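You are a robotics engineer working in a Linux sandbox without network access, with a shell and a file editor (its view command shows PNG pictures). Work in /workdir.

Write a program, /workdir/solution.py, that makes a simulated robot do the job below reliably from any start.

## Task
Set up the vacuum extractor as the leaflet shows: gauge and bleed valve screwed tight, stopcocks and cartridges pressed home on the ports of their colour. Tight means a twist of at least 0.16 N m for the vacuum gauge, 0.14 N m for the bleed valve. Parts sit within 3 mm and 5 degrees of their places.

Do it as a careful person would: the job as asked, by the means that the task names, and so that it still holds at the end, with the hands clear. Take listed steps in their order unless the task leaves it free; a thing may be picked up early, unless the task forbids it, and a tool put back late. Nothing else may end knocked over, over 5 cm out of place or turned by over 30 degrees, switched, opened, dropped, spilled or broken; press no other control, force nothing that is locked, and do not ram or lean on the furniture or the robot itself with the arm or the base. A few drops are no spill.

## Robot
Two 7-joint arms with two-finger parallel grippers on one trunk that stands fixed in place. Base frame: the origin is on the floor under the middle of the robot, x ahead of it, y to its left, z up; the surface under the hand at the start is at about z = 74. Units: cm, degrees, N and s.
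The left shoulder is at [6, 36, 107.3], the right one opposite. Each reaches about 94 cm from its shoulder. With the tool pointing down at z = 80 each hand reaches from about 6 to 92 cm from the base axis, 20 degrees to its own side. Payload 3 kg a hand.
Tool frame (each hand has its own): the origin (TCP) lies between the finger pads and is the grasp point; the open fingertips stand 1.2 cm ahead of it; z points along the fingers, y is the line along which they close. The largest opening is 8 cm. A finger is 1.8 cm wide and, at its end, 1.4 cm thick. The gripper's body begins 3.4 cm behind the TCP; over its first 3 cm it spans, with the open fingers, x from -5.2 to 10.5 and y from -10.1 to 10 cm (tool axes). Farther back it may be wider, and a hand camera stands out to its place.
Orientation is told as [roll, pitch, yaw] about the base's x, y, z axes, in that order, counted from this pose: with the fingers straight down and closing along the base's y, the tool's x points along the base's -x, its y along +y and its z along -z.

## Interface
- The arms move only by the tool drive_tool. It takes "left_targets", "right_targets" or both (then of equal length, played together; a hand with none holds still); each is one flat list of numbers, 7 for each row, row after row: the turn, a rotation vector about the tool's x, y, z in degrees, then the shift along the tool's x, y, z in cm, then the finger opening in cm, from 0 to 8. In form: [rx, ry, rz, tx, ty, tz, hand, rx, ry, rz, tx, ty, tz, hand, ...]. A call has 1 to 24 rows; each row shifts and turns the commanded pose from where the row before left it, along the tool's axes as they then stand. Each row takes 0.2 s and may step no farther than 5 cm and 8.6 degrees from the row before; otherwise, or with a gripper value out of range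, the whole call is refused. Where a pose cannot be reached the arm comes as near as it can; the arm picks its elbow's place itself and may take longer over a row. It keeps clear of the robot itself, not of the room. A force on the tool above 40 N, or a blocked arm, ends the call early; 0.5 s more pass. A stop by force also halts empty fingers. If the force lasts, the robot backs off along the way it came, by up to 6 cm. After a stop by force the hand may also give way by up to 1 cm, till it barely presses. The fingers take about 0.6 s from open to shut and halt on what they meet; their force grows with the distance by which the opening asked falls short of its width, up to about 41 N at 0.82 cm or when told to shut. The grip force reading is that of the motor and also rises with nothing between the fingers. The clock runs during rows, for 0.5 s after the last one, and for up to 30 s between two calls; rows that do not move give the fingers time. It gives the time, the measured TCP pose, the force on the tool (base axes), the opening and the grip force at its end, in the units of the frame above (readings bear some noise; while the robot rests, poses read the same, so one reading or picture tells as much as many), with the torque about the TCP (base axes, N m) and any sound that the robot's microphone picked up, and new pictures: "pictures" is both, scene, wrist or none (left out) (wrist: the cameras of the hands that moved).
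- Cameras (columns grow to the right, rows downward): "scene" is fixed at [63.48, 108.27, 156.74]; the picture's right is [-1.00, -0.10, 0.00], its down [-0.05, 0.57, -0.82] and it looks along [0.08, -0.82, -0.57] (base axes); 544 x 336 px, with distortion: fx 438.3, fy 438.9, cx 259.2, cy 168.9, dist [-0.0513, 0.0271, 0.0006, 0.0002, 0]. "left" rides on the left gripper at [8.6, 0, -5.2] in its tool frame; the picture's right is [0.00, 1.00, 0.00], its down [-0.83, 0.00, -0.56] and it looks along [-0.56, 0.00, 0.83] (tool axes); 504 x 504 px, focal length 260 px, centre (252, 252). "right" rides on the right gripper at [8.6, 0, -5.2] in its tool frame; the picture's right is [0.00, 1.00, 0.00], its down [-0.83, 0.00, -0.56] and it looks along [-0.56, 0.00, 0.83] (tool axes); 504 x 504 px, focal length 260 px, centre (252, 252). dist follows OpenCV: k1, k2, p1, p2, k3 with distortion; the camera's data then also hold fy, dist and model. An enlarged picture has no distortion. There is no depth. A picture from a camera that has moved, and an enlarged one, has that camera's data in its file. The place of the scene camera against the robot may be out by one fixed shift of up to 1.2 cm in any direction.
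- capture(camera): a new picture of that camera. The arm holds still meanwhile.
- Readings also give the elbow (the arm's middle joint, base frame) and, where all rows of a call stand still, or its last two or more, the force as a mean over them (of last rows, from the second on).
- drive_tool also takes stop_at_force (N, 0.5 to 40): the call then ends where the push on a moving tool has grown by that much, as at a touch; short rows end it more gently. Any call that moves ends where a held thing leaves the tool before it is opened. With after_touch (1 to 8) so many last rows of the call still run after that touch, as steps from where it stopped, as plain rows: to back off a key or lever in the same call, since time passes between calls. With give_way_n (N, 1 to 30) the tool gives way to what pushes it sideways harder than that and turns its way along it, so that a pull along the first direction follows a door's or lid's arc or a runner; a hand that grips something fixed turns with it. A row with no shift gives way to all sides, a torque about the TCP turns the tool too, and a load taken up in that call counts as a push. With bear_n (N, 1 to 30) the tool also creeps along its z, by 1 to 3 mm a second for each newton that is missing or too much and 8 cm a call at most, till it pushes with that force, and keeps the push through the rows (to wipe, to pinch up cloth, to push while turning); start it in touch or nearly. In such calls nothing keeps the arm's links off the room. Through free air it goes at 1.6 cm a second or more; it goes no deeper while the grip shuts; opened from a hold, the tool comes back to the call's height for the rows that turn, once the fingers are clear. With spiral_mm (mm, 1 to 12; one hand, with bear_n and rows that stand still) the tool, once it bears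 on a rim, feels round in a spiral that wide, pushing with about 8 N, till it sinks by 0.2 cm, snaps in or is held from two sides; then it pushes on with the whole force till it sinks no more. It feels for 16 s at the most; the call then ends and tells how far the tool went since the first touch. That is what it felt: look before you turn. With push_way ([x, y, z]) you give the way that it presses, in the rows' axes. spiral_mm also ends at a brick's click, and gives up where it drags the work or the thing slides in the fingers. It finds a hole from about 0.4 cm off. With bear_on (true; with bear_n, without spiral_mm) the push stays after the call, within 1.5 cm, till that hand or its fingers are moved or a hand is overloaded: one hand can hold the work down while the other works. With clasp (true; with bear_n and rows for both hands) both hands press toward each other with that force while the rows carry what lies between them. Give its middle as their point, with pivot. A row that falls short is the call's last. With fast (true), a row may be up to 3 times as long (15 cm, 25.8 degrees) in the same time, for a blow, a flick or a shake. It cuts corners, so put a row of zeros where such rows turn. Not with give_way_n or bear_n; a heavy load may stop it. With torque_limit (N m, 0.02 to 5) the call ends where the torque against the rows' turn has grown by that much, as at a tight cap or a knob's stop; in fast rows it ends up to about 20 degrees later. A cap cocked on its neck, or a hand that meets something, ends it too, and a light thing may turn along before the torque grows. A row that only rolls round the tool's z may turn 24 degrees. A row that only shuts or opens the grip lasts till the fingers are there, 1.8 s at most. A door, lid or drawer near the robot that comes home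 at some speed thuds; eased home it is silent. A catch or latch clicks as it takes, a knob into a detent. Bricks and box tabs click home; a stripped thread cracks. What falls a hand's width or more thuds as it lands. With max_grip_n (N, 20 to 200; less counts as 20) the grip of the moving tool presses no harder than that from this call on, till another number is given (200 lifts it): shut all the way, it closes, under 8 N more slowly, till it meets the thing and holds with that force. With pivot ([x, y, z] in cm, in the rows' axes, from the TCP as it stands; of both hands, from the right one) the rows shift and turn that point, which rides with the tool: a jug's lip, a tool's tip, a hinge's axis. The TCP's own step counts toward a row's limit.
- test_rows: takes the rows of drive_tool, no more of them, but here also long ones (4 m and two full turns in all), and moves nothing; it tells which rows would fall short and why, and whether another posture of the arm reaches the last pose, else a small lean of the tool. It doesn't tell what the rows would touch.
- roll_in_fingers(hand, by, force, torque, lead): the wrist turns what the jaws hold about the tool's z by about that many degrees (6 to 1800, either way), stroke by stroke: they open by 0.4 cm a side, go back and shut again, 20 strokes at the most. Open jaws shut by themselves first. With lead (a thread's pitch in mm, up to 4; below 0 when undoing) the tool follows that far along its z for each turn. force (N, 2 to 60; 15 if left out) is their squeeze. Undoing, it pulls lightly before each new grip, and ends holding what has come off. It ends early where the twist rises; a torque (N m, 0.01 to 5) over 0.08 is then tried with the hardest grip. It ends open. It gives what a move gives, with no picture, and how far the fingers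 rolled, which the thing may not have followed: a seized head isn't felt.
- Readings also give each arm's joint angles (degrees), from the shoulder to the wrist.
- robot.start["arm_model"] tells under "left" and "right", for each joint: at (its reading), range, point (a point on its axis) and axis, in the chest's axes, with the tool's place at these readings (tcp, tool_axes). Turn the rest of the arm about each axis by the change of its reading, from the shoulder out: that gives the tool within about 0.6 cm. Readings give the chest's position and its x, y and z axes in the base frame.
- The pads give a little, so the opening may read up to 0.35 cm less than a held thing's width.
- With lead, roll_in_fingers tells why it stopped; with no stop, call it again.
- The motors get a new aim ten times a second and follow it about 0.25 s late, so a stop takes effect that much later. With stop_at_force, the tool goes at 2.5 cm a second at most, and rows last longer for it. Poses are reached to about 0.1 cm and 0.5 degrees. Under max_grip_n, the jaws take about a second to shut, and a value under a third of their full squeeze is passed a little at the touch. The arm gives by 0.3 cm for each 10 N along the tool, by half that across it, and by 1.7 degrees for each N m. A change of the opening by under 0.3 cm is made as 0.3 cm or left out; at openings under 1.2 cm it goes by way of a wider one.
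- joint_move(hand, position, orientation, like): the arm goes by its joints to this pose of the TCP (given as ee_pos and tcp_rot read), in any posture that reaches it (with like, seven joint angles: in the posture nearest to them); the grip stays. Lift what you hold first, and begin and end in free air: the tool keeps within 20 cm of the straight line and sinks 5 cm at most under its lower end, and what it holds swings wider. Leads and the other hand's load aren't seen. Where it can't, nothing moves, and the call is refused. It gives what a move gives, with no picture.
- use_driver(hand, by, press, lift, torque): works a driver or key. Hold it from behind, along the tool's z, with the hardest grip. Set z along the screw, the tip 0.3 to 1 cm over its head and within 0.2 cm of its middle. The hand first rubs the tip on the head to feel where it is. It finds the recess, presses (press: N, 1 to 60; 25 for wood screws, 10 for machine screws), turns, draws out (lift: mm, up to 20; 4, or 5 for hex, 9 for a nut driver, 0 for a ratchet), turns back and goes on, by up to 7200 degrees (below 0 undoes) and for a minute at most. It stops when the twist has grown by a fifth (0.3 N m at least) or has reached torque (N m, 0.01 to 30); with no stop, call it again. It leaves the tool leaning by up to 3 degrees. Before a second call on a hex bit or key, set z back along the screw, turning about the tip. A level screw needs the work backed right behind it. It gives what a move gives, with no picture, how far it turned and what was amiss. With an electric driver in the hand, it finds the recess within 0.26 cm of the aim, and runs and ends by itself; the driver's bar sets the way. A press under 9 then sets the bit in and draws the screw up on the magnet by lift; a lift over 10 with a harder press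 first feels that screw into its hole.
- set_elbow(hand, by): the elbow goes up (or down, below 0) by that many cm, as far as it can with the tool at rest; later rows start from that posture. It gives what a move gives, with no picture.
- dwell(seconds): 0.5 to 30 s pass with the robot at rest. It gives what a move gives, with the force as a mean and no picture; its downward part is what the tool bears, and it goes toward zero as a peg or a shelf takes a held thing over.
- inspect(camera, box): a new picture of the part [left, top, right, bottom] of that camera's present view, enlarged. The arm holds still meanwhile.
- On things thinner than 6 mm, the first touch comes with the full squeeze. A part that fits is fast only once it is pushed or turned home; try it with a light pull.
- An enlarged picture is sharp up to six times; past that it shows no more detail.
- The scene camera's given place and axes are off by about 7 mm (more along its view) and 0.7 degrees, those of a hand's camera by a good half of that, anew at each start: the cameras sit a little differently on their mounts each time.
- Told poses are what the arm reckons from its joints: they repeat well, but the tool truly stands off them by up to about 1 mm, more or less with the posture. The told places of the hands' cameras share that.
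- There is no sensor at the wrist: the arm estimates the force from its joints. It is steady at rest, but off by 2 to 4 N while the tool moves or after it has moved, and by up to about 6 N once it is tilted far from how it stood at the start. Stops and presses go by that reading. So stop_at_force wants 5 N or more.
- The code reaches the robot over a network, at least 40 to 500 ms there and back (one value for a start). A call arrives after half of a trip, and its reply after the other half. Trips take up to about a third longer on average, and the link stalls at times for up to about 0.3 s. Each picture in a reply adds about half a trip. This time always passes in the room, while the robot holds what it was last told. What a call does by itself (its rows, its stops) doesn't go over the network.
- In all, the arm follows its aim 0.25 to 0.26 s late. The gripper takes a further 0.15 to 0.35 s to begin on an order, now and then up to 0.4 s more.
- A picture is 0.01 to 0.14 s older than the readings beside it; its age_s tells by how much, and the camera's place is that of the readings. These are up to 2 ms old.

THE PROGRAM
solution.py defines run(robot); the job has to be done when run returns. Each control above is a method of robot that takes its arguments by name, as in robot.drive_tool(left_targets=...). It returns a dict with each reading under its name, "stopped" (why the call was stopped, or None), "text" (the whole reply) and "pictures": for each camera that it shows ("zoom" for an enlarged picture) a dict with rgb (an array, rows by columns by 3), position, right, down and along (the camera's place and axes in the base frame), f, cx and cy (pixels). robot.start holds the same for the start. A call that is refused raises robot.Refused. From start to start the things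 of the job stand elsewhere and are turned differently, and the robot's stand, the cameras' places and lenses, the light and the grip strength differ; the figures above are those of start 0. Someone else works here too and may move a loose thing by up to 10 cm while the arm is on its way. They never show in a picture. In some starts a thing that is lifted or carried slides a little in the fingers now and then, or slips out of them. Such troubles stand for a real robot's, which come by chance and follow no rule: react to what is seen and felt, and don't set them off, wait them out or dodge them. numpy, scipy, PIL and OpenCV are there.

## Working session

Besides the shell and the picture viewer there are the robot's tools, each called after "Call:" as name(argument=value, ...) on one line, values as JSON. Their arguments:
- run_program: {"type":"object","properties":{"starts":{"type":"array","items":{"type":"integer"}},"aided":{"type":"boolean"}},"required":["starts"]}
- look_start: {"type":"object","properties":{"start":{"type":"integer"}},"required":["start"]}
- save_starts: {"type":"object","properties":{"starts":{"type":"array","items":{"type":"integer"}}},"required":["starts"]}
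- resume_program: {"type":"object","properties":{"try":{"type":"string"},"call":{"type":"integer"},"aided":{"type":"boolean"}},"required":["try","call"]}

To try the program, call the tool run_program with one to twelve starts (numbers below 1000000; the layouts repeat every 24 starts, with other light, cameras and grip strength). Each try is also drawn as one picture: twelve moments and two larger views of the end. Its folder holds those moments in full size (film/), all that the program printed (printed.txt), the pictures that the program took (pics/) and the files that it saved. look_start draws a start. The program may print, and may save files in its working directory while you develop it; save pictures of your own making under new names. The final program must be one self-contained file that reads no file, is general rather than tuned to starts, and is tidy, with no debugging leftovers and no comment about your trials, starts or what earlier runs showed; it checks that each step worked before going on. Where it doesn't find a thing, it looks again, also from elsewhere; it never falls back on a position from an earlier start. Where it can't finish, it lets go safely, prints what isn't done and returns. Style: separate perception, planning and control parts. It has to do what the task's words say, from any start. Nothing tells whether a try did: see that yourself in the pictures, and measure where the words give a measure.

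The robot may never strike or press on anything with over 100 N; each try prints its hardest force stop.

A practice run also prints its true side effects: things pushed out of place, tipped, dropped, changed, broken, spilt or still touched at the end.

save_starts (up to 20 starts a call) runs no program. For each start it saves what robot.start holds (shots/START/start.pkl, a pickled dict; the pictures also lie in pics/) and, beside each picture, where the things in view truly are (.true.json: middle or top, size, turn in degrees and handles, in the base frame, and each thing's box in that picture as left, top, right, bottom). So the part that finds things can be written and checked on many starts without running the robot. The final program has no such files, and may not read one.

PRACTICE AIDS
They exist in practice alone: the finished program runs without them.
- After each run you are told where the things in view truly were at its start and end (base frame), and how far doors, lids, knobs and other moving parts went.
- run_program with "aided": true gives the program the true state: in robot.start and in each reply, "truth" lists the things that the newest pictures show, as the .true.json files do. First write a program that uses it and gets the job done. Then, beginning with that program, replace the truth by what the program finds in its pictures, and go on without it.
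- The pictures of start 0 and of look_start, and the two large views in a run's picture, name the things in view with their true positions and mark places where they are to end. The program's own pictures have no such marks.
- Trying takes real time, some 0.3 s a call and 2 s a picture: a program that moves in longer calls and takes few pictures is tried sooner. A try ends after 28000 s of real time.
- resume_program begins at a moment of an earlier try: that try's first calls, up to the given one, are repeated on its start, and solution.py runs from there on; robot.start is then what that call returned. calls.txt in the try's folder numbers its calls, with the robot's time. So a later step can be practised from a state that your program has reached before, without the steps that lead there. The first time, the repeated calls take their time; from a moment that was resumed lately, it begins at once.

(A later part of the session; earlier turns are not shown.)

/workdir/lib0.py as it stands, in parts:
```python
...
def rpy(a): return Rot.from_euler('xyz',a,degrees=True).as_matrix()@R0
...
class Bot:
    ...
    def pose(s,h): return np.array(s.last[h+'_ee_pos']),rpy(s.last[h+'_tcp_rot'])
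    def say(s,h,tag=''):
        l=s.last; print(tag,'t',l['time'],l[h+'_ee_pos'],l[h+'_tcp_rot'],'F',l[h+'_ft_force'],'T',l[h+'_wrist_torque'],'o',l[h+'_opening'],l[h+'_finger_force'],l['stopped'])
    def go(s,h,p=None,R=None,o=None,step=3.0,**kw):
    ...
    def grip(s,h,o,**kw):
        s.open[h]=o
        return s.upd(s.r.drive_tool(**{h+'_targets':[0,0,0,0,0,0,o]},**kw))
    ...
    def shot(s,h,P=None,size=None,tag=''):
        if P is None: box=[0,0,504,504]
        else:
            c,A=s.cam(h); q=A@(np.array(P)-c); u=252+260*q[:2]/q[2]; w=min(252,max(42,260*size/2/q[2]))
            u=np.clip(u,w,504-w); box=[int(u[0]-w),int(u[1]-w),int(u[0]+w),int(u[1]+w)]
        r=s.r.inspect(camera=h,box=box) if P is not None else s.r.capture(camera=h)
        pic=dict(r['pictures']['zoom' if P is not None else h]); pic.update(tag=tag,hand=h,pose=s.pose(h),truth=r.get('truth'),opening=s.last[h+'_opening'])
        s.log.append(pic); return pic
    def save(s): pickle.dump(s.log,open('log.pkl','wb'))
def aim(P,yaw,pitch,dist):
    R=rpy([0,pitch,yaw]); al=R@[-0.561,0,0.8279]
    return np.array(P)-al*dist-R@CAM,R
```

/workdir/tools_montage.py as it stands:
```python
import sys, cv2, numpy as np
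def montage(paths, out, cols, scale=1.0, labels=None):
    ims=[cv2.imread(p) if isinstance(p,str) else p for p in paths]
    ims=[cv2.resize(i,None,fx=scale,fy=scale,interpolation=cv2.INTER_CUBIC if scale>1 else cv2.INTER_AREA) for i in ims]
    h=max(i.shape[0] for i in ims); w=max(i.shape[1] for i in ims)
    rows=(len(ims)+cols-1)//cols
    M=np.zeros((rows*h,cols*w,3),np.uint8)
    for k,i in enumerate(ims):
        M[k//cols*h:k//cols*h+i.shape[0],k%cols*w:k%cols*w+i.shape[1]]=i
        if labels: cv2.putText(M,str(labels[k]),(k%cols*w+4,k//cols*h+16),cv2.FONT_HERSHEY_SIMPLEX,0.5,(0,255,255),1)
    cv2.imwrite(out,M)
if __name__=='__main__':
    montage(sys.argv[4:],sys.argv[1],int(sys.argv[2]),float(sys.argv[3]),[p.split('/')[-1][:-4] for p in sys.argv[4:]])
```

View /workdir/tmp/m.png

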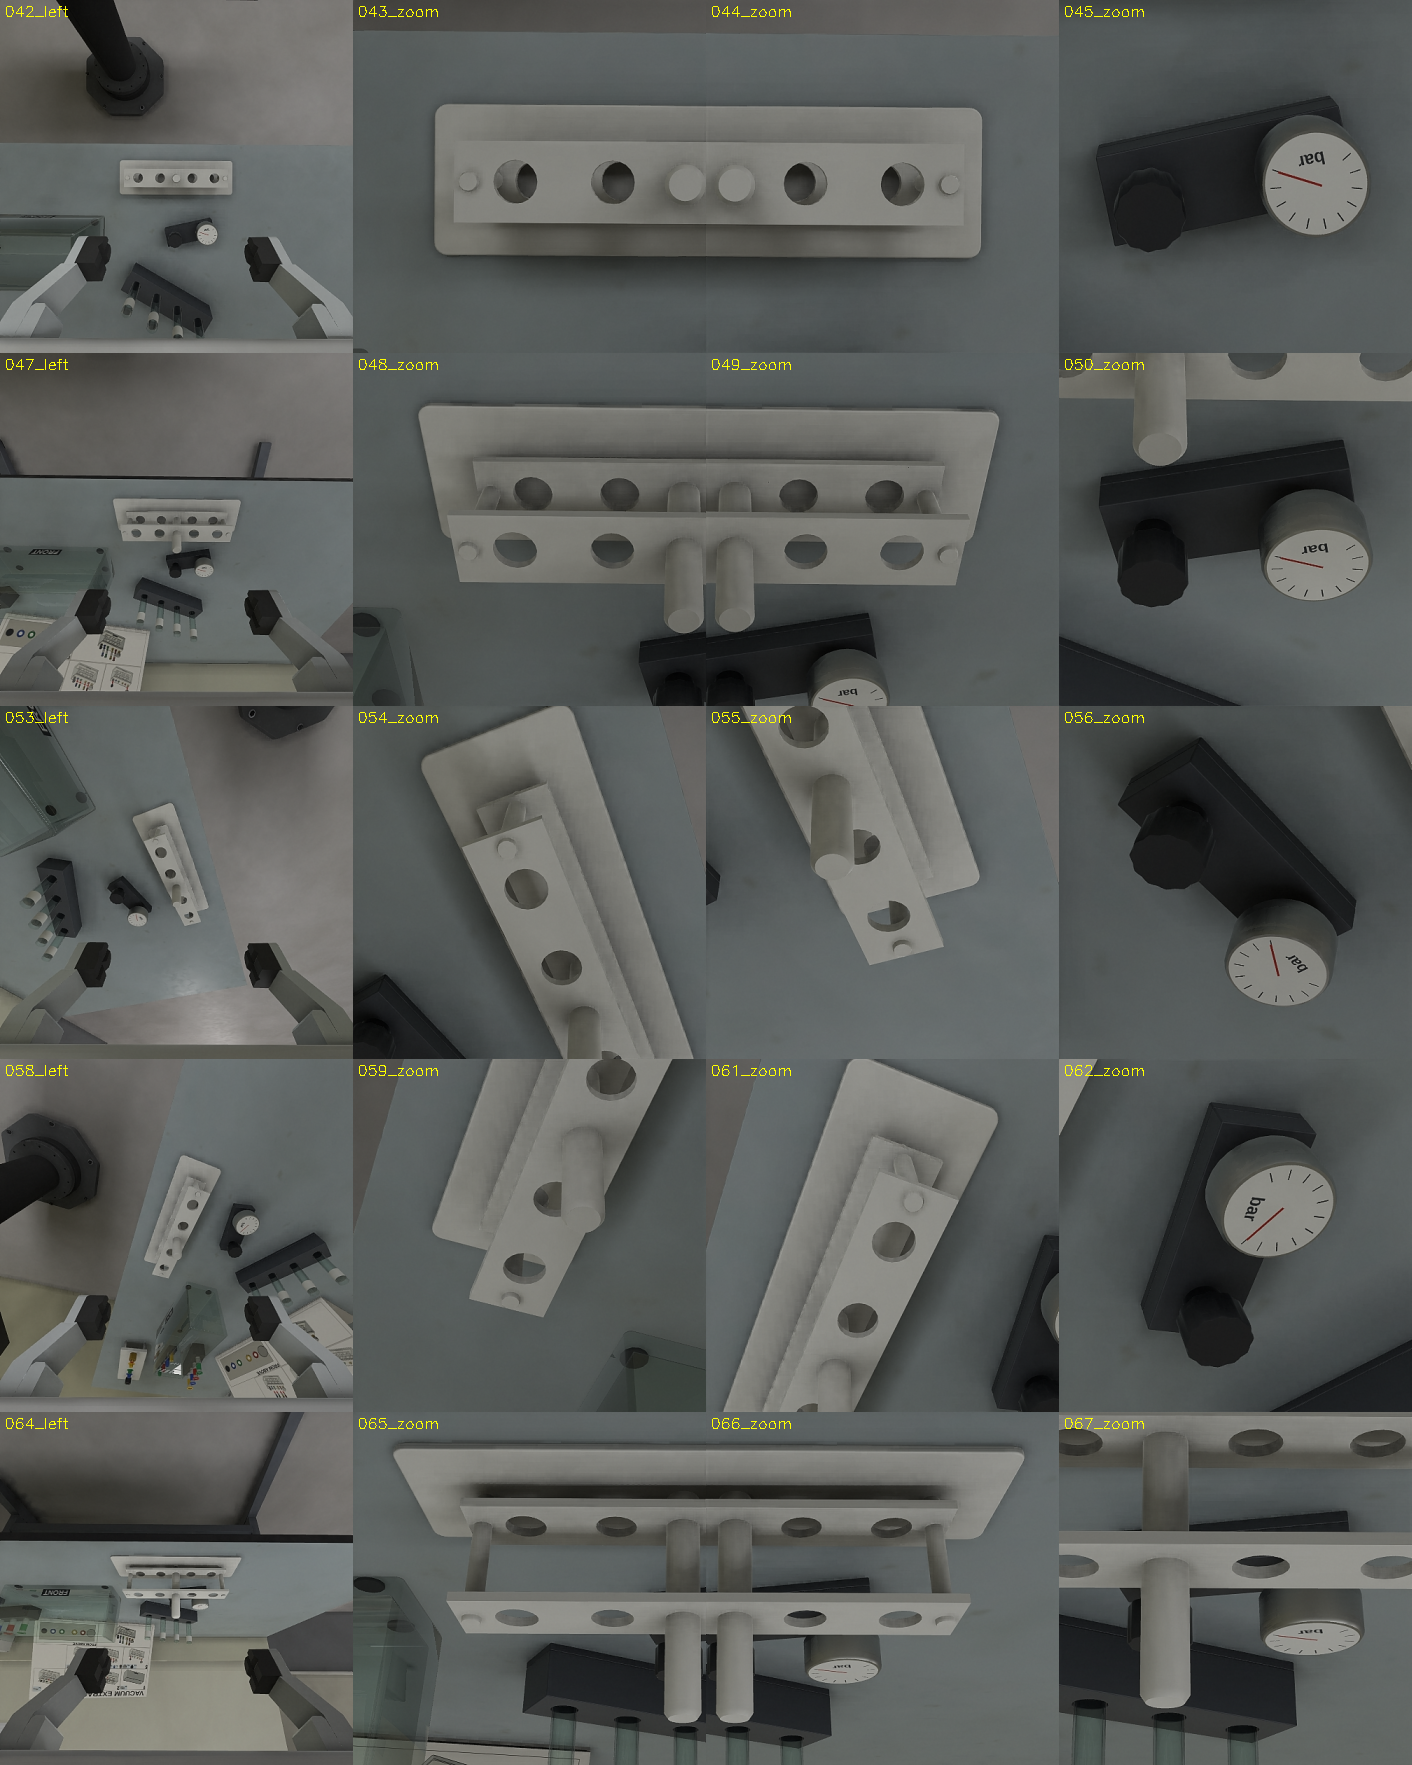

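```bash
cd /workdir; cat > fit0.py <<'E'
"""offline geometry measuring"""
import numpy as np, cv2, pickle
from scipy.spatial.transform import Rotation as Rot
from scipy.optimize import least_squares
def rv(v): return Rot.from_rotvec(v).as_matrix()
class V:
    def __init__(s,pic):
        s.pic=pic; s.rgb=pic['rgb']; s.im=cv2.GaussianBlur(pic['rgb'].astype(np.float32),(0,0),0.8)
        s.c=np.array(pic['position']); A=np.array([pic['right'],pic['down'],pic['along']]); U,_,W=np.linalg.svd(A); s.A=U@W
        s.f=pic['f']; s.k=np.array([pic['cx'],pic['cy']])-0.5; s.hand=pic['hand']
    def cam(s,e): return s.c+s.A.T@e[:3], rv(e[3:6]).T@s.A
    def proj(s,P,e):
        c,A=s.cam(e); q=(P-c)@A.T
        return s.k+s.f*q[:,:2]/q[:,2:]
    def back(s,uv,z,e):
        c,A=s.cam(e); d=A.T@np.r_[(np.array(uv)-s.k)/s.f,1]; return c+d*(z-c[2])/d[2]
def ring(x,y,z,r,n=40):
    a=np.arange(n)*2*np.pi/n
    return np.c_[x+r*np.cos(a),y+r*np.sin(a),np.full(n,z)],np.c_[-np.sin(a),np.cos(a),np.zeros(n)]
def line(a,b,n=20):
    a=np.array(a,float);b=np.array(b,float); t=(np.arange(n)+.5)[:,None]/n
    return a+(b-a)*t,np.tile((b-a)/np.linalg.norm(b-a),(n,1))
def sides(x,y,r,z0,z1,eye,n=8,r1=None):
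    d=eye[:2]-[x,y]; D=np.linalg.norm(d); a=np.arctan2(d[1],d[0]); b=np.arccos(min(1,r/D)); r1=r if r1 is None else r1
    L=[line([x+r*np.cos(t),y+r*np.sin(t),z0],[x+r1*np.cos(t),y+r1*np.sin(t),z1],n) for t in(a-b,a+b)]
    return np.vstack([l[0] for l in L]),np.vstack([l[1] for l in L])
def rect(hx,hy,z,cut=0.3,n=(40,14)):
    L=[line([-hx+cut,s*hy,z],[hx-cut,s*hy,z],n[0]) for s in(-1,1)]+[line([s*hx,-hy+cut,z],[s*hx,hy-cut,z],n[1]) for s in(-1,1)]
    return np.vstack([l[0] for l in L]),np.vstack([l[1] for l in L])
def hidden(P,eye,solids,m=0.03):
    d=eye-P; h=np.zeros(len(P),bool)
    with np.errstate(all='ignore'):
      for s in solids:
        if s[0]=='c':
            _,x,y,r,z0,z1=s; o=P[:,:2]-[x,y]; a=(d[:,:2]**2).sum(1); b=(o*d[:,:2]).sum(1); c=(o*o).sum(1)-(r-m)**2
            D=b*b-a*c; q=np.sqrt(np.maximum(D,0)); t0=(-b-q)/a;t1=(-b+q)/a
            u=np.sort(np.c_[(z0+m/3-P[:,2])/d[:,2],(z1-m/3-P[:,2])/d[:,2]],1)
            h|=(D>0)&(np.maximum(np.maximum(t0,u[:,0]),0)<np.minimum(np.minimum(t1,u[:,1]),1))
        else:
            lo=np.array(s[1])+m;hi=np.array(s[2])-m; a=(lo-P)/d;b=(hi-P)/d
            h|=np.maximum(np.minimum(a,b).max(1),0)<np.minimum(np.maximum(a,b).min(1),1)
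    return h
def search(v,uv,n,L):
    s=np.arange(-L-1,L+1.01,0.5); t=np.c_[-n[:,1],n[:,0]]; pr=0
    for k in(-2,0,2):
        xy=(uv[:,None]+s[None,:,None]*n[:,None]+k*t[:,None]).astype(np.float32)
        pr=pr+cv2.remap(v.im,xy[...,0],xy[...,1],cv2.INTER_CUBIC,borderMode=cv2.BORDER_REPLICATE)/3
    g=np.linalg.norm(pr[:,2:]-pr[:,:-2],axis=2); s=s[1:-1]
    pk=(g[:,1:-1]>=g[:,:-2])&(g[:,1:-1]>g[:,2:])
    sc=np.where(pk,g[:,1:-1]*np.exp(-.5*(s[1:-1]/(0.7*L))**2),0); i=sc.argmax(1)+1; r=np.arange(len(i))
    a,b,c=g[r,i-1],g[r,i],g[r,i+1]; off=s[i]+0.25*(a-c)/np.minimum(a-2*b+c,-1e-6)
    return off,np.where(sc.max(1)>0,b,0)
def fit(views,model,par,free,Ls=(14,8,5,3,3),draw=None,pershot=None,minc=2.0):
    """par: dict; model(par,eye_local)->(edges dict, solids); pose keys X,Y,Z,yaw,rx,ry ; eye keys e0..e5"""
    par=dict(par)
    def get(par,v,gi):
        e=np.array([par.get(f'{v.hand[0]}{i}',0.) for i in range(6)])
        R=rv([0,0,np.radians(par['yaw'])])@rv(np.radians([par.get('rx',0),par.get('ry',0),0])); t=np.array([par['X'],par['Y'],par['Z']])
        t=t+np.array([par.get(f'd{gi}_{i}',0.) for i in range(3)])
        eye=R.T@(v.cam(e)[0]-t); E,S=model(par,eye)
        P=np.vstack([x[0] for x in E.values()]);T=np.vstack([x[1] for x in E.values()]); lab=np.concatenate([[k]*len(x[0]) for k,x in E.items()])
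        return e,R,t,eye,P,T,S,lab
    gid=[v.pic.get('group',0) for v in views]
    for L in Ls:
        C=[]
        for v,gi in zip(views,gid):
            e,R,t,eye,P,T,S,lab=get(par,v,gi); W=P@R.T+t; uv=v.proj(W,e); d=v.proj(W+0.01*T@R.T,e)-uv; d/=np.linalg.norm(d,axis=1)[:,None]+1e-12
            n=np.c_[-d[:,1],d[:,0]]; ok=np.flatnonzero(~hidden(P,eye,S)&(uv>4).all(1)&(uv<499).all(1))
            if len(ok)==0: C.append((ok,np.zeros((0,2)),np.zeros((0,2)),np.zeros(0),lab[ok])); continue
            off,g=search(v,uv[ok],n[ok],L); k=g>minc; ok=ok[k]
            C.append((ok,uv[ok]+off[k,None]*n[ok],n[ok],np.sqrt(np.minimum(g[k]/10,1)),lab[ok]))
        x0=np.array([par.get(k,0.) for k in free],float)
        def res(x):
            p=dict(par,**dict(zip(free,x))); out=[]
            for v,gi,(ok,q,n,w,_) in zip(views,gid,C):
                e,R,t,eye,P,T,S,lab=get(p,v,gi); out.append(((v.proj(P[ok]@R.T+t,e)-q)*n).sum(1)*w)
            out.append(np.array([p[k]/(0.01 if k[0]=='d' and '_' in k else 1e3) for k in free if k[0]=='d' and '_' in k]))
            return np.concatenate(out)
        r=least_squares(res,x0,loss='cauchy',f_scale=max(0.5,L/5),x_scale='jac',max_nfev=8); par.update(zip(free,r.x))
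    lab=np.concatenate([c[4] for c in C]); rr=r.fun[:len(lab)]
    print('n',len(lab),'med',np.median(abs(rr)).round(2),{str(k):(int((lab==k).sum()),float(np.median(abs(rr[lab==k])).round(2))) for k in np.unique(lab)})
    print({k:round(float(par[k]),4 if k[0] in 'lr' and k[1:].isdigit() else 3) for k in free})
    ims=[]
    for v,gi in zip(views,gid):
        e,R,t,eye,P,T,S,lab=get(par,v,gi); uv=v.proj(P[~hidden(P,eye,S)]@R.T+t,e); im=cv2.convertScaleAbs(v.rgb[...,::-1],alpha=1.5)
        for u in uv:
            if (abs(u)<2000).all(): cv2.circle(im,tuple((u*16).astype(int)),14,(255,0,255),-1,cv2.LINE_AA,4)
        ims.append(im)
    return par,ims
def cat(*L): return np.vstack([l[0] for l in L]),np.vstack([l[1] for l in L])
def load(run,tag,zoom=True):
    L=pickle.load(open(run+'/log.pkl','rb')); out=[];poses=[]
    for p in L:
        k=tuple(np.round(p['pose'][0],0))
        if k not in poses: poses.append(k)
        p['group']=poses.index(k)
        if p['tag']==tag and (p['f']>300)==zoom: out.append(V(p))
    return out
E
cat > m_lid.py <<'E'
from fit0 import *
from tools_montage import montage
vs=load('runs/005_start0','lid')
def model(p,eye):
    xs=[-p['p2'],-p['p1'],p['p1'],p['p2']]; H=p['H']
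    E={'flange':cat(*[ring(x,0,H+p['fh'],p['fr']) for x in xs]),
       'sock':cat(*[ring(x,0,H+p['sh'],p['sr'],24) for x in xs]),
       'hole':cat(*[ring(x,0,H+p['sh'],p['hr'],12) for x in xs]),
       'btop':cat(*[ring(s*p['b'],0,H+p['bh'],p['br']) for s in(-1,1)]),
       'bbot':cat(*[ring(s*p['b'],0,H,p['br']) for s in(-1,1)]),
       'bside':cat(*[sides(s*p['b'],0,p['br'],H,H+p['bh'],eye) for s in(-1,1)]),
       'bhole':ring(-p['b'],0,H+p['bh'],p['bi']),'vhole':ring(p['b'],0,H+p['bh'],p['vi']),
       'plate':rect(p['hx'],p['hy'],H-0.05),'plate2':rect(p['hx'],p['hy'],H-p['th'])}
    S=[('c',x,0,p['sr'],H,H+p['sh']) for x in xs]+[('c',s*p['b'],0,p['br'],H,H+p['bh']) for s in(-1,1)]+[('b',[-12.2,-4.2,H-p['th']],[12.2,4.2,H-0.05])]
    return E,S
par=dict(X=63.3,Y=-29.2,Z=74,yaw=-83,H=3.6,fh=0.04,fr=1.1,p1=2.7,p2=6.5,sh=0.8,sr=0.6,hr=0.25,b=10.2,bh=1.6,br=1.1,bi=0.65,vi=0.6,hx=12.2,hy=4.2,th=1.0)
eye=[f'r{i}' for i in range(6)]
par,ims=fit(vs[:15],model,par,['X','Y','Z','yaw','p1','p2','b']+eye,Ls=(40,30,20,12,8))
par,ims=fit(vs,model,par,['X','Y','Z','yaw','fh','fr','p1','p2','sh','sr','hr','b','bh','br','bi','vi','hx','hy','th']+eye,Ls=(10,6,4,3))
montage(ims[::2],'tmp/m.png',3,0.8)
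pickle.dump(par,open('tmp/lidpar.pkl','wb'))
E
time python3 m_lid.py
```

```text
n 3547 med 1.73 {'bbot': (217, 2.29), 'bhole': (200, 1.47), 'bside': (160, 0.88), 'btop': (369, 0.51), 'flange': (918, 3.72), 'hole': (318, 2.05), 'plate': (376, 3.82), 'plate2': (200, 0.42), 'sock': (589, 1.97), 'vhole': (200, 0.78)}
{'X': 63.266, 'Y': -29.067, 'Z': 73.927, 'yaw': -82.418, 'p1': 2.828, 'p2': 6.585, 'b': 10.384, 'r0': -0.3706, 'r1': -0.2034, 'r2': -0.4468, 'r3': 0.0024, 'r4': -0.0031, 'r5': 0.002}
n 4187 med 0.45 {'bbot': (268, 0.43), 'bhole': (240, 0.42), 'bside': (191, 0.57), 'btop': (444, 0.46), 'flange': (1175, 0.4), 'hole': (368, 0.54), 'plate': (523, 0.82), 'plate2': (45, 0.43), 'sock': (698, 0.4), 'vhole': (235, 0.39)}
{'X': 63.262, 'Y': -29.061, 'Z': 73.741, 'yaw': -82.559, 'fh': 0.02, 'fr': 1.156, 'p1': 2.728, 'p2': 6.434, 'sh': 0.97, 'sr': 0.636, 'hr': 0.311, 'b': 10.143, 'bh': 1.751, 'br': 1.068, 'bi': 0.607, 'vi': 0.606, 'hx': 11.848, 'hy': 4.081, 'th': 0.842, 'r0': -0.3529, 'r1': -0.3222, 'r2': 0.2444, 'r3': -0.0022, 'r4': -0.0029, 'r5': 0.004}
real	0m25.259s
user	0m30.590s
sys	0m0.228s
```

View /workdir/tmp/m.png

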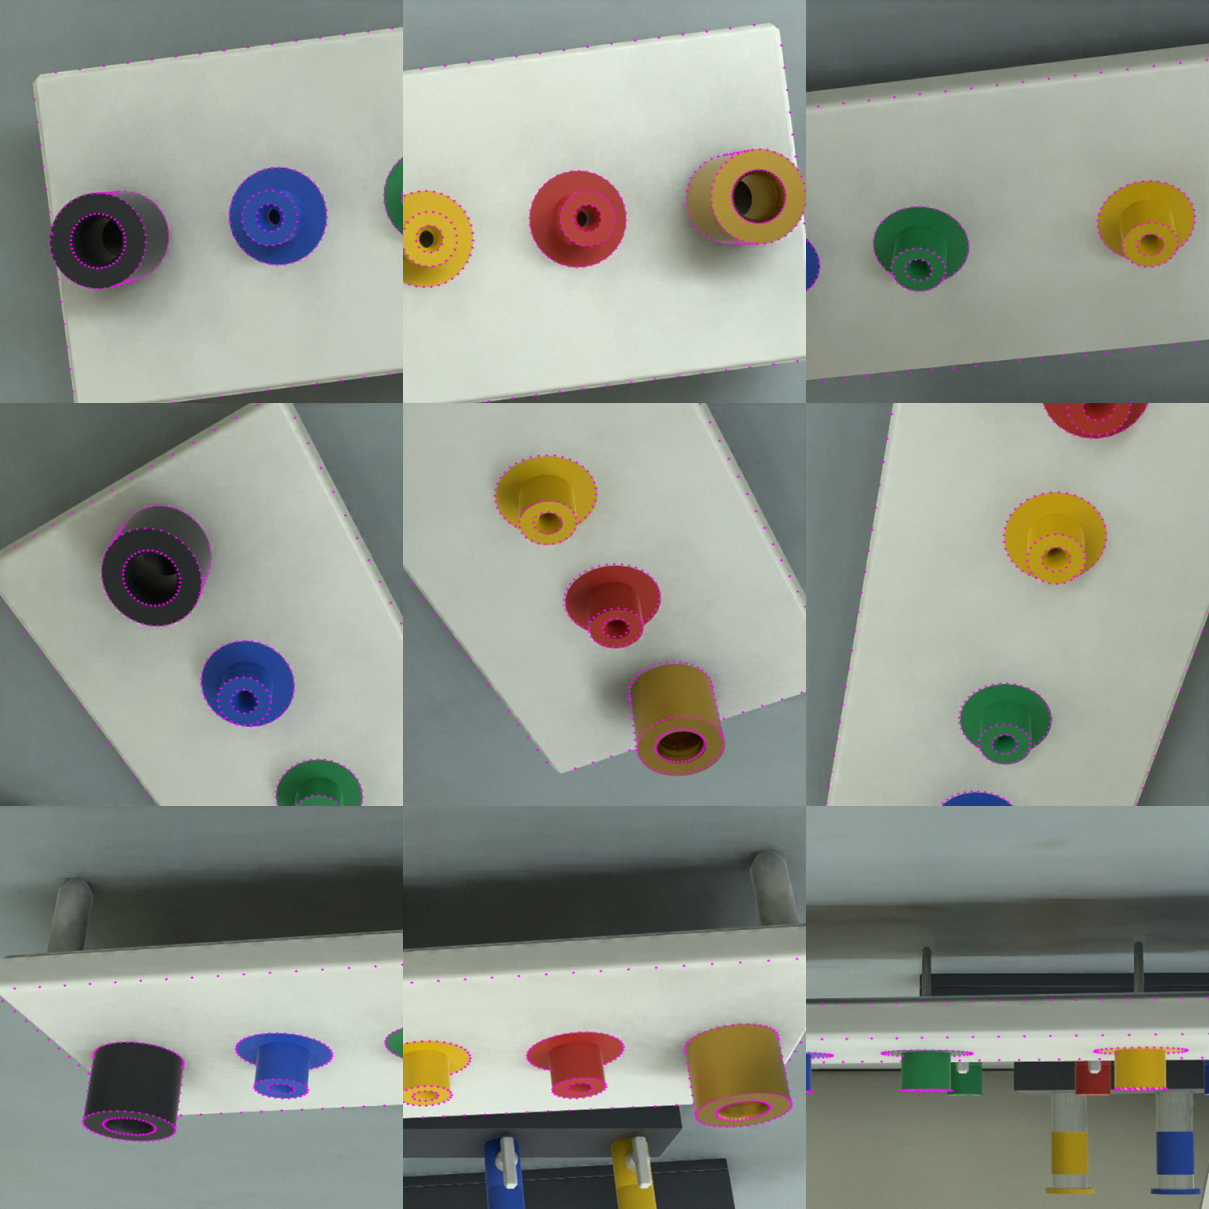

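```bash
cd /workdir; cat > m_rack.py <<'E'
from fit0 import *
from tools_montage import montage
vs=load('runs/005_start0','rack')[:15]
def model(p,eye):
    xs=[-6.6,-2.8,2.8,6.6]
    E={'h2':cat(*[ring(x,0,p['z2'],p['hr'],24) for x in xs]),
       'h1':cat(*[ring(x,0,p['z1'],p['hr1'],24) for x in xs]),
       'top':ring(0,0,p['pt'],p['pr2']),'side':sides(0,0,p['pr'],p['z2'],p['pt']-.2,eye,16),
       'shelf2':rect(p['sx'],p['sy'],p['z2']),'shelf1':rect(p['sx'],p['sy'],p['z1']),'base':rect(p['bx'],p['by'],p['bz'],0.6)}
    S=[('c',0,0,p['pr'],0,p['pt']),('b',[-p['sx'],-p['sy'],p['z2']-.4],[p['sx'],p['sy'],p['z2']]),('b',[-p['sx'],-p['sy'],p['z1']-.4],[p['sx'],p['sy'],p['z1']])]
    return E,S
par=dict(X=58.7,Y=30,Z=74,yaw=-90,z2=6.2,z1=2.2,hr=.85,hr1=.85,pt=10.1,pr=.7,pr2=.6,sx=9.1,sy=1.5,bx=11.5,by=3.5,bz=.4)
eye=[f'l{i}' for i in range(6)]
par,ims=fit(vs,model,par,['X','Y','yaw','z2','z1','sx','sy']+eye,Ls=(30,20,12,8))
par,ims=fit(vs,model,par,['X','Y','Z','yaw','z2','z1','hr','hr1','pt','pr','pr2','sx','sy','bx','by']+eye,Ls=(8,5,3,3))
montage([ims[i] for i in (0,3,6,12)],'tmp/m.png',4,0.8)
E
time python3 m_rack.py
cat > body.py <<'E'
def run(robot):
    b=Bot(robot)
    T={t['name']:t for t in robot.start['truth']}
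    lid=np.array(T['extractor lid']['centre']); tank=np.array(T['extractor tank']['centre'])
    b.go('right',[55,-40,105],rpy([0,0,0]))
    for yaw,pitch,d in [(0,30,30),(0,0,32),(-60,0,32),(50,0,32),(0,-30,34)]:
        p,R=aim(tank+[0,0,3],yaw,pitch,d)
        b.go('left',p,R); b.say('left')
        b.shot('left',tank,34,tag='tank')
        for k in (-10,10): b.shot('left',tank+[0,k,5.8],12,tag='tank')
    tube=np.array([81.2,26.5,82])
    for yaw,pitch,d in [(0,30,22),(0,0,24),(-60,0,24),(-20,-30,28)]:
        p,R=aim(tube,yaw,pitch,d)
        b.go('left',b.pose('left')[0]+[0,0,3])
        b.go('left',p,R); b.say('left')
        b.shot('left',tube-[0,0,2],20,tag='tube'); b.shot('left',tube+[0,0,1],4,tag='tube')
    # take out the valve and the gauge and show them to the other camera
    def show(h,other,P,o,tag,yaw=0,size=7):
        P=np.array(P,float); R=rpy([0,0,yaw])
        b.go(h,np.r_[b.pose(h)[0][:2],100],R); b.go(h,np.r_[P[:2],100],R,o); b.go(h,P+[0,0,4],R); b.shot(h,P,7,tag=tag+'_hover'); b.go(h,P,R); b.go(h,P,R); b.say(h,tag)
        b.grip(h,0,max_grip_n=20); b.say(h,'grip'); b.shot(h,P-[0,0,1],7,tag=tag+'_grip')
        b.go(h,np.r_[P[:2],100],R,step=2); b.shot(h,b.pose(h)[0]-[0,0,size/5],size,tag=tag+'_held'); b.say(h,'lifted')
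        sg=1 if h=='left' else -1
        Q=np.array([66,sg*8,104.]); b.go(h,Q,R)
        C=Q-[0,0,size/5]
        p,Ro=aim(C,sg*60,-50,26); b.go(other,p,Ro); b.say(other); b.shot(other,C,size,tag=tag+'_side')
        b.go(other,[55,-sg*40,105],rpy([0,0,0]))
        b.go(h,np.r_[P[:2],100],R); b.go(h,P+[0,0,7],R); b.shot(h,P-[0,0,2],7,tag=tag+'_holder'); b.go(h,P+[0,0,7],R); b.go(h,P+[0,0,0.1],R,stop_at_force=8); b.say(h,'back'); b.grip(h,o); b.go(h,np.r_[P[:2],100],R)
    show('left','right',[70.2,29.9,77.6],5,'valve',-78)
    show('left','right',[68.9,35.7,77.8],6,'gauge',-78)
    show('left','right',[79.0,22.6,83.2],3.4,'tube',0,14)
    b.go('left',[55,40,105],rpy([0,0,0]))
    show('right','left',[74.2,-22.4,77.5],3,'sc',0,5)
    show('right','left',[83.2,-18.5,80.6],3.2,'ca',80,11)
    b.save()
E
cat lib0.py body.py > solution.py
```

```text
n 3336 med 0.65 {'base': (579, 1.28), 'h1': (288, 0.48), 'h2': (598, 0.53), 'shelf1': (432, 0.7), 'shelf2': (699, 0.69), 'side': (351, 0.27), 'top': (389, 1.5)}
{'X': 58.717, 'Y': 30.056, 'yaw': -89.927, 'z2': 5.989, 'z1': 1.767, 'sx': 9.032, 'sy': 1.622, 'l0': -0.2151, 'l1': -0.4193, 'l2': -0.5661, 'l3': -0.0069, 'l4': 0.0052, 'l5': -0.0067}
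n 3312 med 0.31 {'base': (579, 0.26), 'h1': (292, 0.4), 'h2': (598, 0.32), 'shelf1': (424, 0.46), 'shelf2': (696, 0.3), 'side': (349, 0.22), 'top': (374, 0.24)}
{'X': 58.712, 'Y': 30.051, 'Z': 73.876, 'yaw': -89.953, 'z2': 6.057, 'z1': 1.85, 'hr': 0.848, 'hr1': 0.847, 'pt': 10.159, 'pr': 0.703, 'pr2': 0.55, 'sx': 8.997, 'sy': 1.605, 'bx': 11.455, 'by': 3.471, 'l0': -0.2049, 'l1': -0.4336, 'l2': -0.4219, 'l3': -0.0059, 'l4': 0.0049, 'l5': -0.0064}Traceback (most recent call last):
  File "/workdir/m_rack.py", line 16, in <module>
    montage([ims[i] for i in (0,3,6,12)],'tmp/m.png',4,0.8)
             ~~~^^^
IndexError: list index out of range

real	0m10.945s
user	0m14.159s
sys	0m0.178s
```

View /workdir/tmp/m.png

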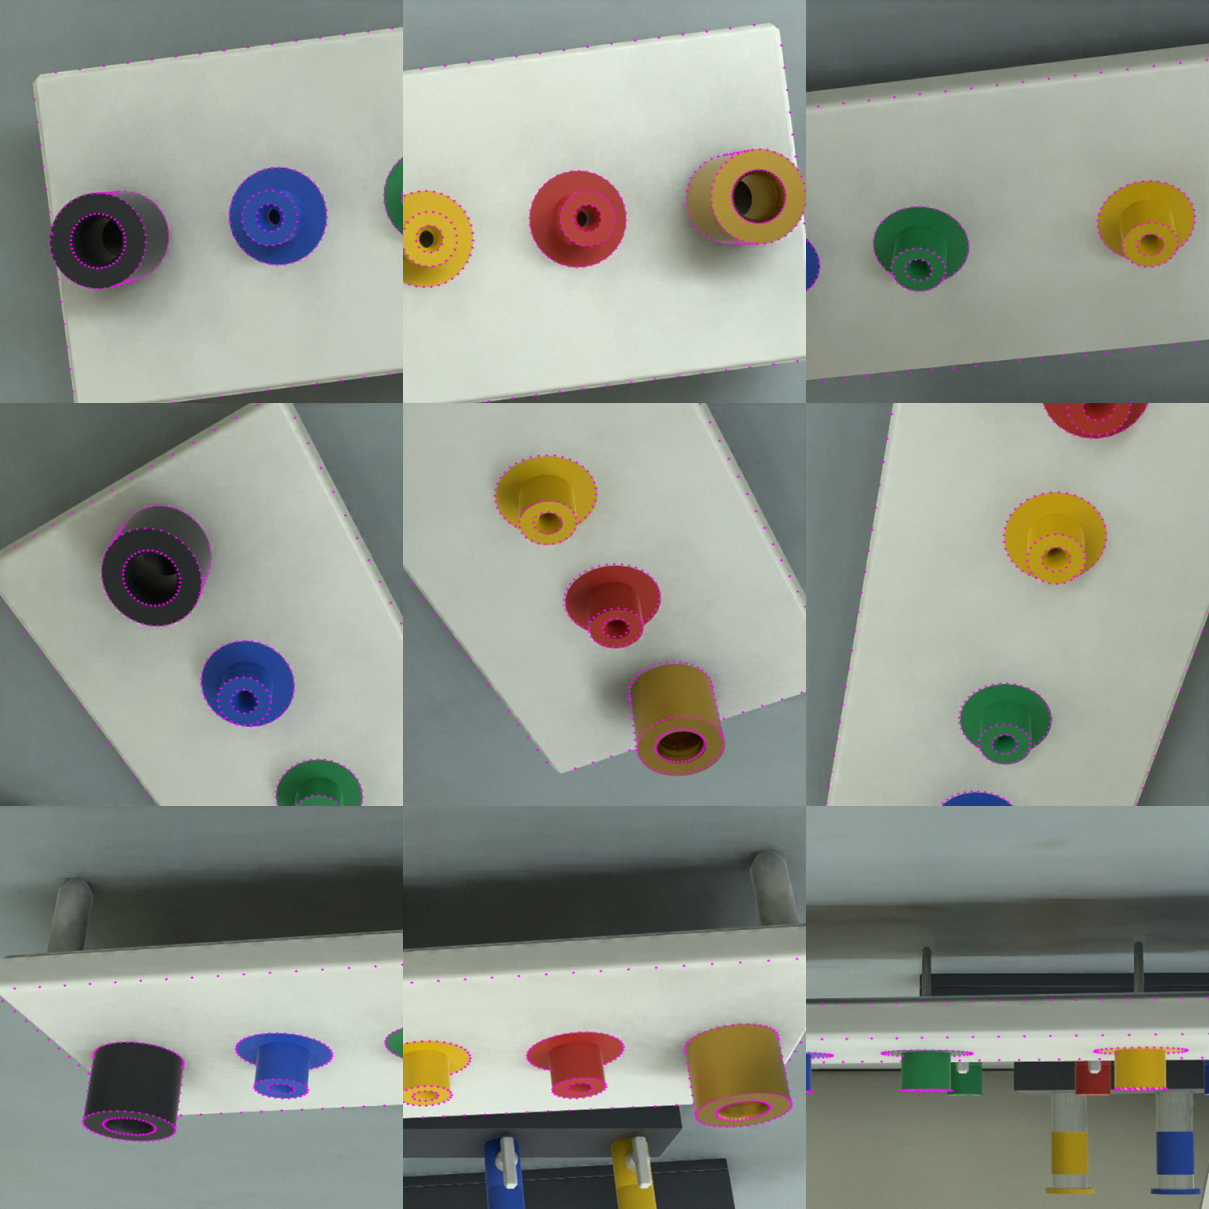

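Call:
run_program(starts=[0], aided=true)

```text
start 0: the program ran to its end; ended at 198 s after 143 calls; force stops 0; side effects: none; picture: runs/006_start0/film.png
truly, at the start (base frame, cm): extractor tank middle [70.6, 3.4, 79.8], turned -91.0 degrees; collection rack middle [58.7, 30.0, 79.0], turned -90.0 degrees; collection tube middle [85.8, 34.3, 79.3], turned -120.0 degrees; collection tube middle [83.5, 30.4, 79.3], turned -120.0 degrees; collection tube middle [81.2, 26.5, 79.3], turned -120.0 degrees; collection tube middle [79.0, 22.6, 79.3], turned -120.0 degrees; extractor lid middle [63.3, -29.2, 76.6], turned -83.0 degrees; vacuum gauge middle [68.9, 35.7, 76.5], turned -78.0 degrees; bleed valve middle [70.2, 29.9, 76.4], turned -78.0 degrees; red stopcock middle [74.2, -26.9, 76.3], turned -90.0 degrees; yellow stopcock middle [74.2, -17.9, 76.3], turned -90.0 degrees; green stopcock middle [74.2, -31.4, 76.3], turned -90.0 degrees; blue stopcock middle [74.2, -22.4, 76.3], turned -90.0 degrees; red extraction cartridge middle [83.2, -18.5, 78.2], turned -80.0 degrees; yellow extraction cartridge middle [84.8, -27.3, 78.2], turned -80.0 degrees; green extraction cartridge middle [82.4, -14.1, 78.2], turned -80.0 degrees
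truly, at the end (base frame, cm): extractor tank middle [70.6, 3.4, 79.8], turned -91.0 degrees; collection rack middle [58.7, 30.0, 79.0], turned -90.0 degrees; collection tube middle [85.8, 34.3, 79.3], turned -120.0 degrees; collection tube middle [83.5, 30.4, 79.3], turned -120.0 degrees; collection tube middle [81.2, 26.5, 79.3], turned -120.0 degrees; collection tube middle [79.0, 22.6, 79.3], turned -119.0 degrees; extractor lid middle [63.3, -29.2, 76.6], turned -83.0 degrees; vacuum gauge middle [68.9, 35.7, 76.5], turned -78.0 degrees; bleed valve middle [70.2, 29.8, 76.4], turned -77.0 degrees; red stopcock middle [74.2, -27.0, 76.3], turned -90.0 degrees; yellow stopcock middle [74.2, -18.0, 76.3], turned -90.0 degrees; green stopcock middle [74.2, -31.5, 76.3], turned -90.0 degrees; blue stopcock middle [74.2, -22.5, 76.3], turned -88.0 degrees; red extraction cartridge middle [83.2, -18.5, 78.2], turned -80.0 degrees; yellow extraction cartridge middle [84.8, -27.3, 78.2], turned -80.0 degrees; green extraction cartridge middle [82.4, -14.1, 78.2], turned -80.0 degrees
F [0.0, 0.2, -2.1] T [0.18, -0.03, -0.36] o 2.55 19.4 None
 t 48.8 [57.81, -6.16, 108.52] [-0.2, -50.2, 60.1] F [-1.3, -1.8, 0.2] T [0.01, -0.24, 0.17] o 8.0 0.1 None
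back t 60.3 [70.18, 29.91, 77.67] [0.2, -0.1, -77.9] F [-0.1, -0.6, -0.1] T [0.3, -0.02, 0.01] o 2.55 18.8 None
gauge t 69.9 [68.86, 35.7, 77.77] [0.0, -0.1, -77.9] F [0.1, 0.0, 0.1] T [0.38, 0.02, -0.09] o 5.96 0.1 None
grip t 71.7 [68.86, 35.7, 77.78] [0.0, -0.1, -77.9] F [0.1, -0.2, 0.1] T [0.3, 0.01, -0.12] o 3.96 18.6 None
lifted t 74.8 [68.9, 35.61, 99.96] [-0.1, -0.1, -77.9] F [0.0, -0.6, -1.6] T [0.33, -0.08, -0.17] o 3.96 18.9 None
 t 80.8 [57.94, -6.17, 108.46] [-0.2, -50.0, 60.0] F [-1.8, -2.0, 0.1] T [0.07, -0.13, 0.07] o 8.0 0.0 None
back t 94.7 [68.87, 35.67, 77.84] [-0.3, 0.1, -77.7] F [-0.1, 1.4, -0.1] T [0.05, 0.18, -0.08] o 3.96 19.0 None
tube t 106.0 [78.98, 22.58, 83.19] [0.0, 0.0, 0.1] F [0.6, 0.4, -1.1] T [0.26, 0.17, -0.04] o 3.46 0.2 None
grip t 107.8 [78.98, 22.58, 83.19] [0.0, 0.0, 0.1] F [0.6, 0.4, -1.2] T [0.26, 0.16, -0.05] o 1.51 19.8 None
lifted t 110.4 [78.99, 22.69, 100.01] [0.0, 0.0, 0.1] F [-0.1, 0.9, -1.1] T [0.26, 0.08, -0.18] o 1.51 19.7 None
 t 115.5 [57.8, -6.14, 107.15] [0.7, -50.1, 59.6] F [-1.8, -2.2, 0.4] T [0.05, -0.19, 0.13] o 8.0 0.1 None
back t 126.8 [79.03, 22.66, 83.28] [0.0, -0.3, 0.0] F [0.2, 0.6, 0.9] T [0.14, 0.09, -0.17] o 1.51 20.3 None
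sc t 140.2 [74.14, -22.46, 77.45] [-0.4, -0.1, -0.2] F [-2.2, 0.0, 0.4] T [0.1, -0.35, -0.19] o 3.03 0.0 None
grip t 142.2 [74.15, -22.46, 77.44] [-0.4, -0.1, -0.2] F [-2.0, -0.1, 0.7] T [0.15, -0.37, -0.16] o 1.22 16.2 None
lifted t 145.4 [74.16, -22.48, 99.9] [0.1, -0.1, -0.2] F [-1.6, 0.6, -0.2] T [-0.02, -0.38, -0.08] o 1.22 20.4 None
 t 150.3 [57.71, 6.11, 109.05] [0.3, -50.4, -60.6] F [-0.1, 0.1, -0.1] T [0.2, -0.14, -0.07] o 3.42 0.0 None
back t 161.5 [74.11, -22.43, 77.62] [0.1, 0.1, 0.4] F [-0.9, -0.8, 0.4] T [0.18, -0.33, -0.01] o 1.22 20.2 None
ca t 173.0 [83.2, -18.47, 80.54] [0.3, 0.0, 80.1] F [-1.8, 0.1, 0.5] T [-0.07, -0.33, -0.12] o 3.31 0.2 None
grip t 175.0 [83.21, -18.47, 80.52] [0.3, 0.0, 80.1] F [-1.7, -0.1, 0.4] T [-0.04, -0.34, -0.11] o 1.48 19.9 None
lifted t 178.0 [83.15, -18.48, 100.02] [-0.1, 0.0, 79.6] F [-2.0, -1.1, -0.1] T [0.18, -0.33, -0.1] o 1.48 19.6 None
 t 183.4 [57.97, 6.01, 107.64] [0.1, -49.8, -59.8] F [-0.3, -0.1, 0.3] T [0.35, 0.12, -0.12] o 3.42 0.0 None
back t 194.6 [83.16, -18.51, 80.75] [0.0, 0.0, 80.0] F [-2.1, 0.9, 0.7] T [0.03, -0.4, -0.07] o 1.48 19.7 None
```

```bash
cd /workdir; cat > show.py <<'E'
import sys,pickle,cv2,re
from tools_montage import montage
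run,pat,cols,scale=sys.argv[1],sys.argv[2],int(sys.argv[3]),float(sys.argv[4])
L=pickle.load(open(run+'/log.pkl','rb'))
S=[(i,p) for i,p in enumerate(L) if re.search(pat,f"{i}:{p['tag']}")]
montage([cv2.convertScaleAbs(p['rgb'][...,::-1],alpha=1.4) for i,p in S],'tmp/m.png',cols,scale,[f"{i}:{p['tag']}" for i,p in S])
E
python3 show.py runs/006_start0 '_' 5 0.65
```

```text
(no output)
```

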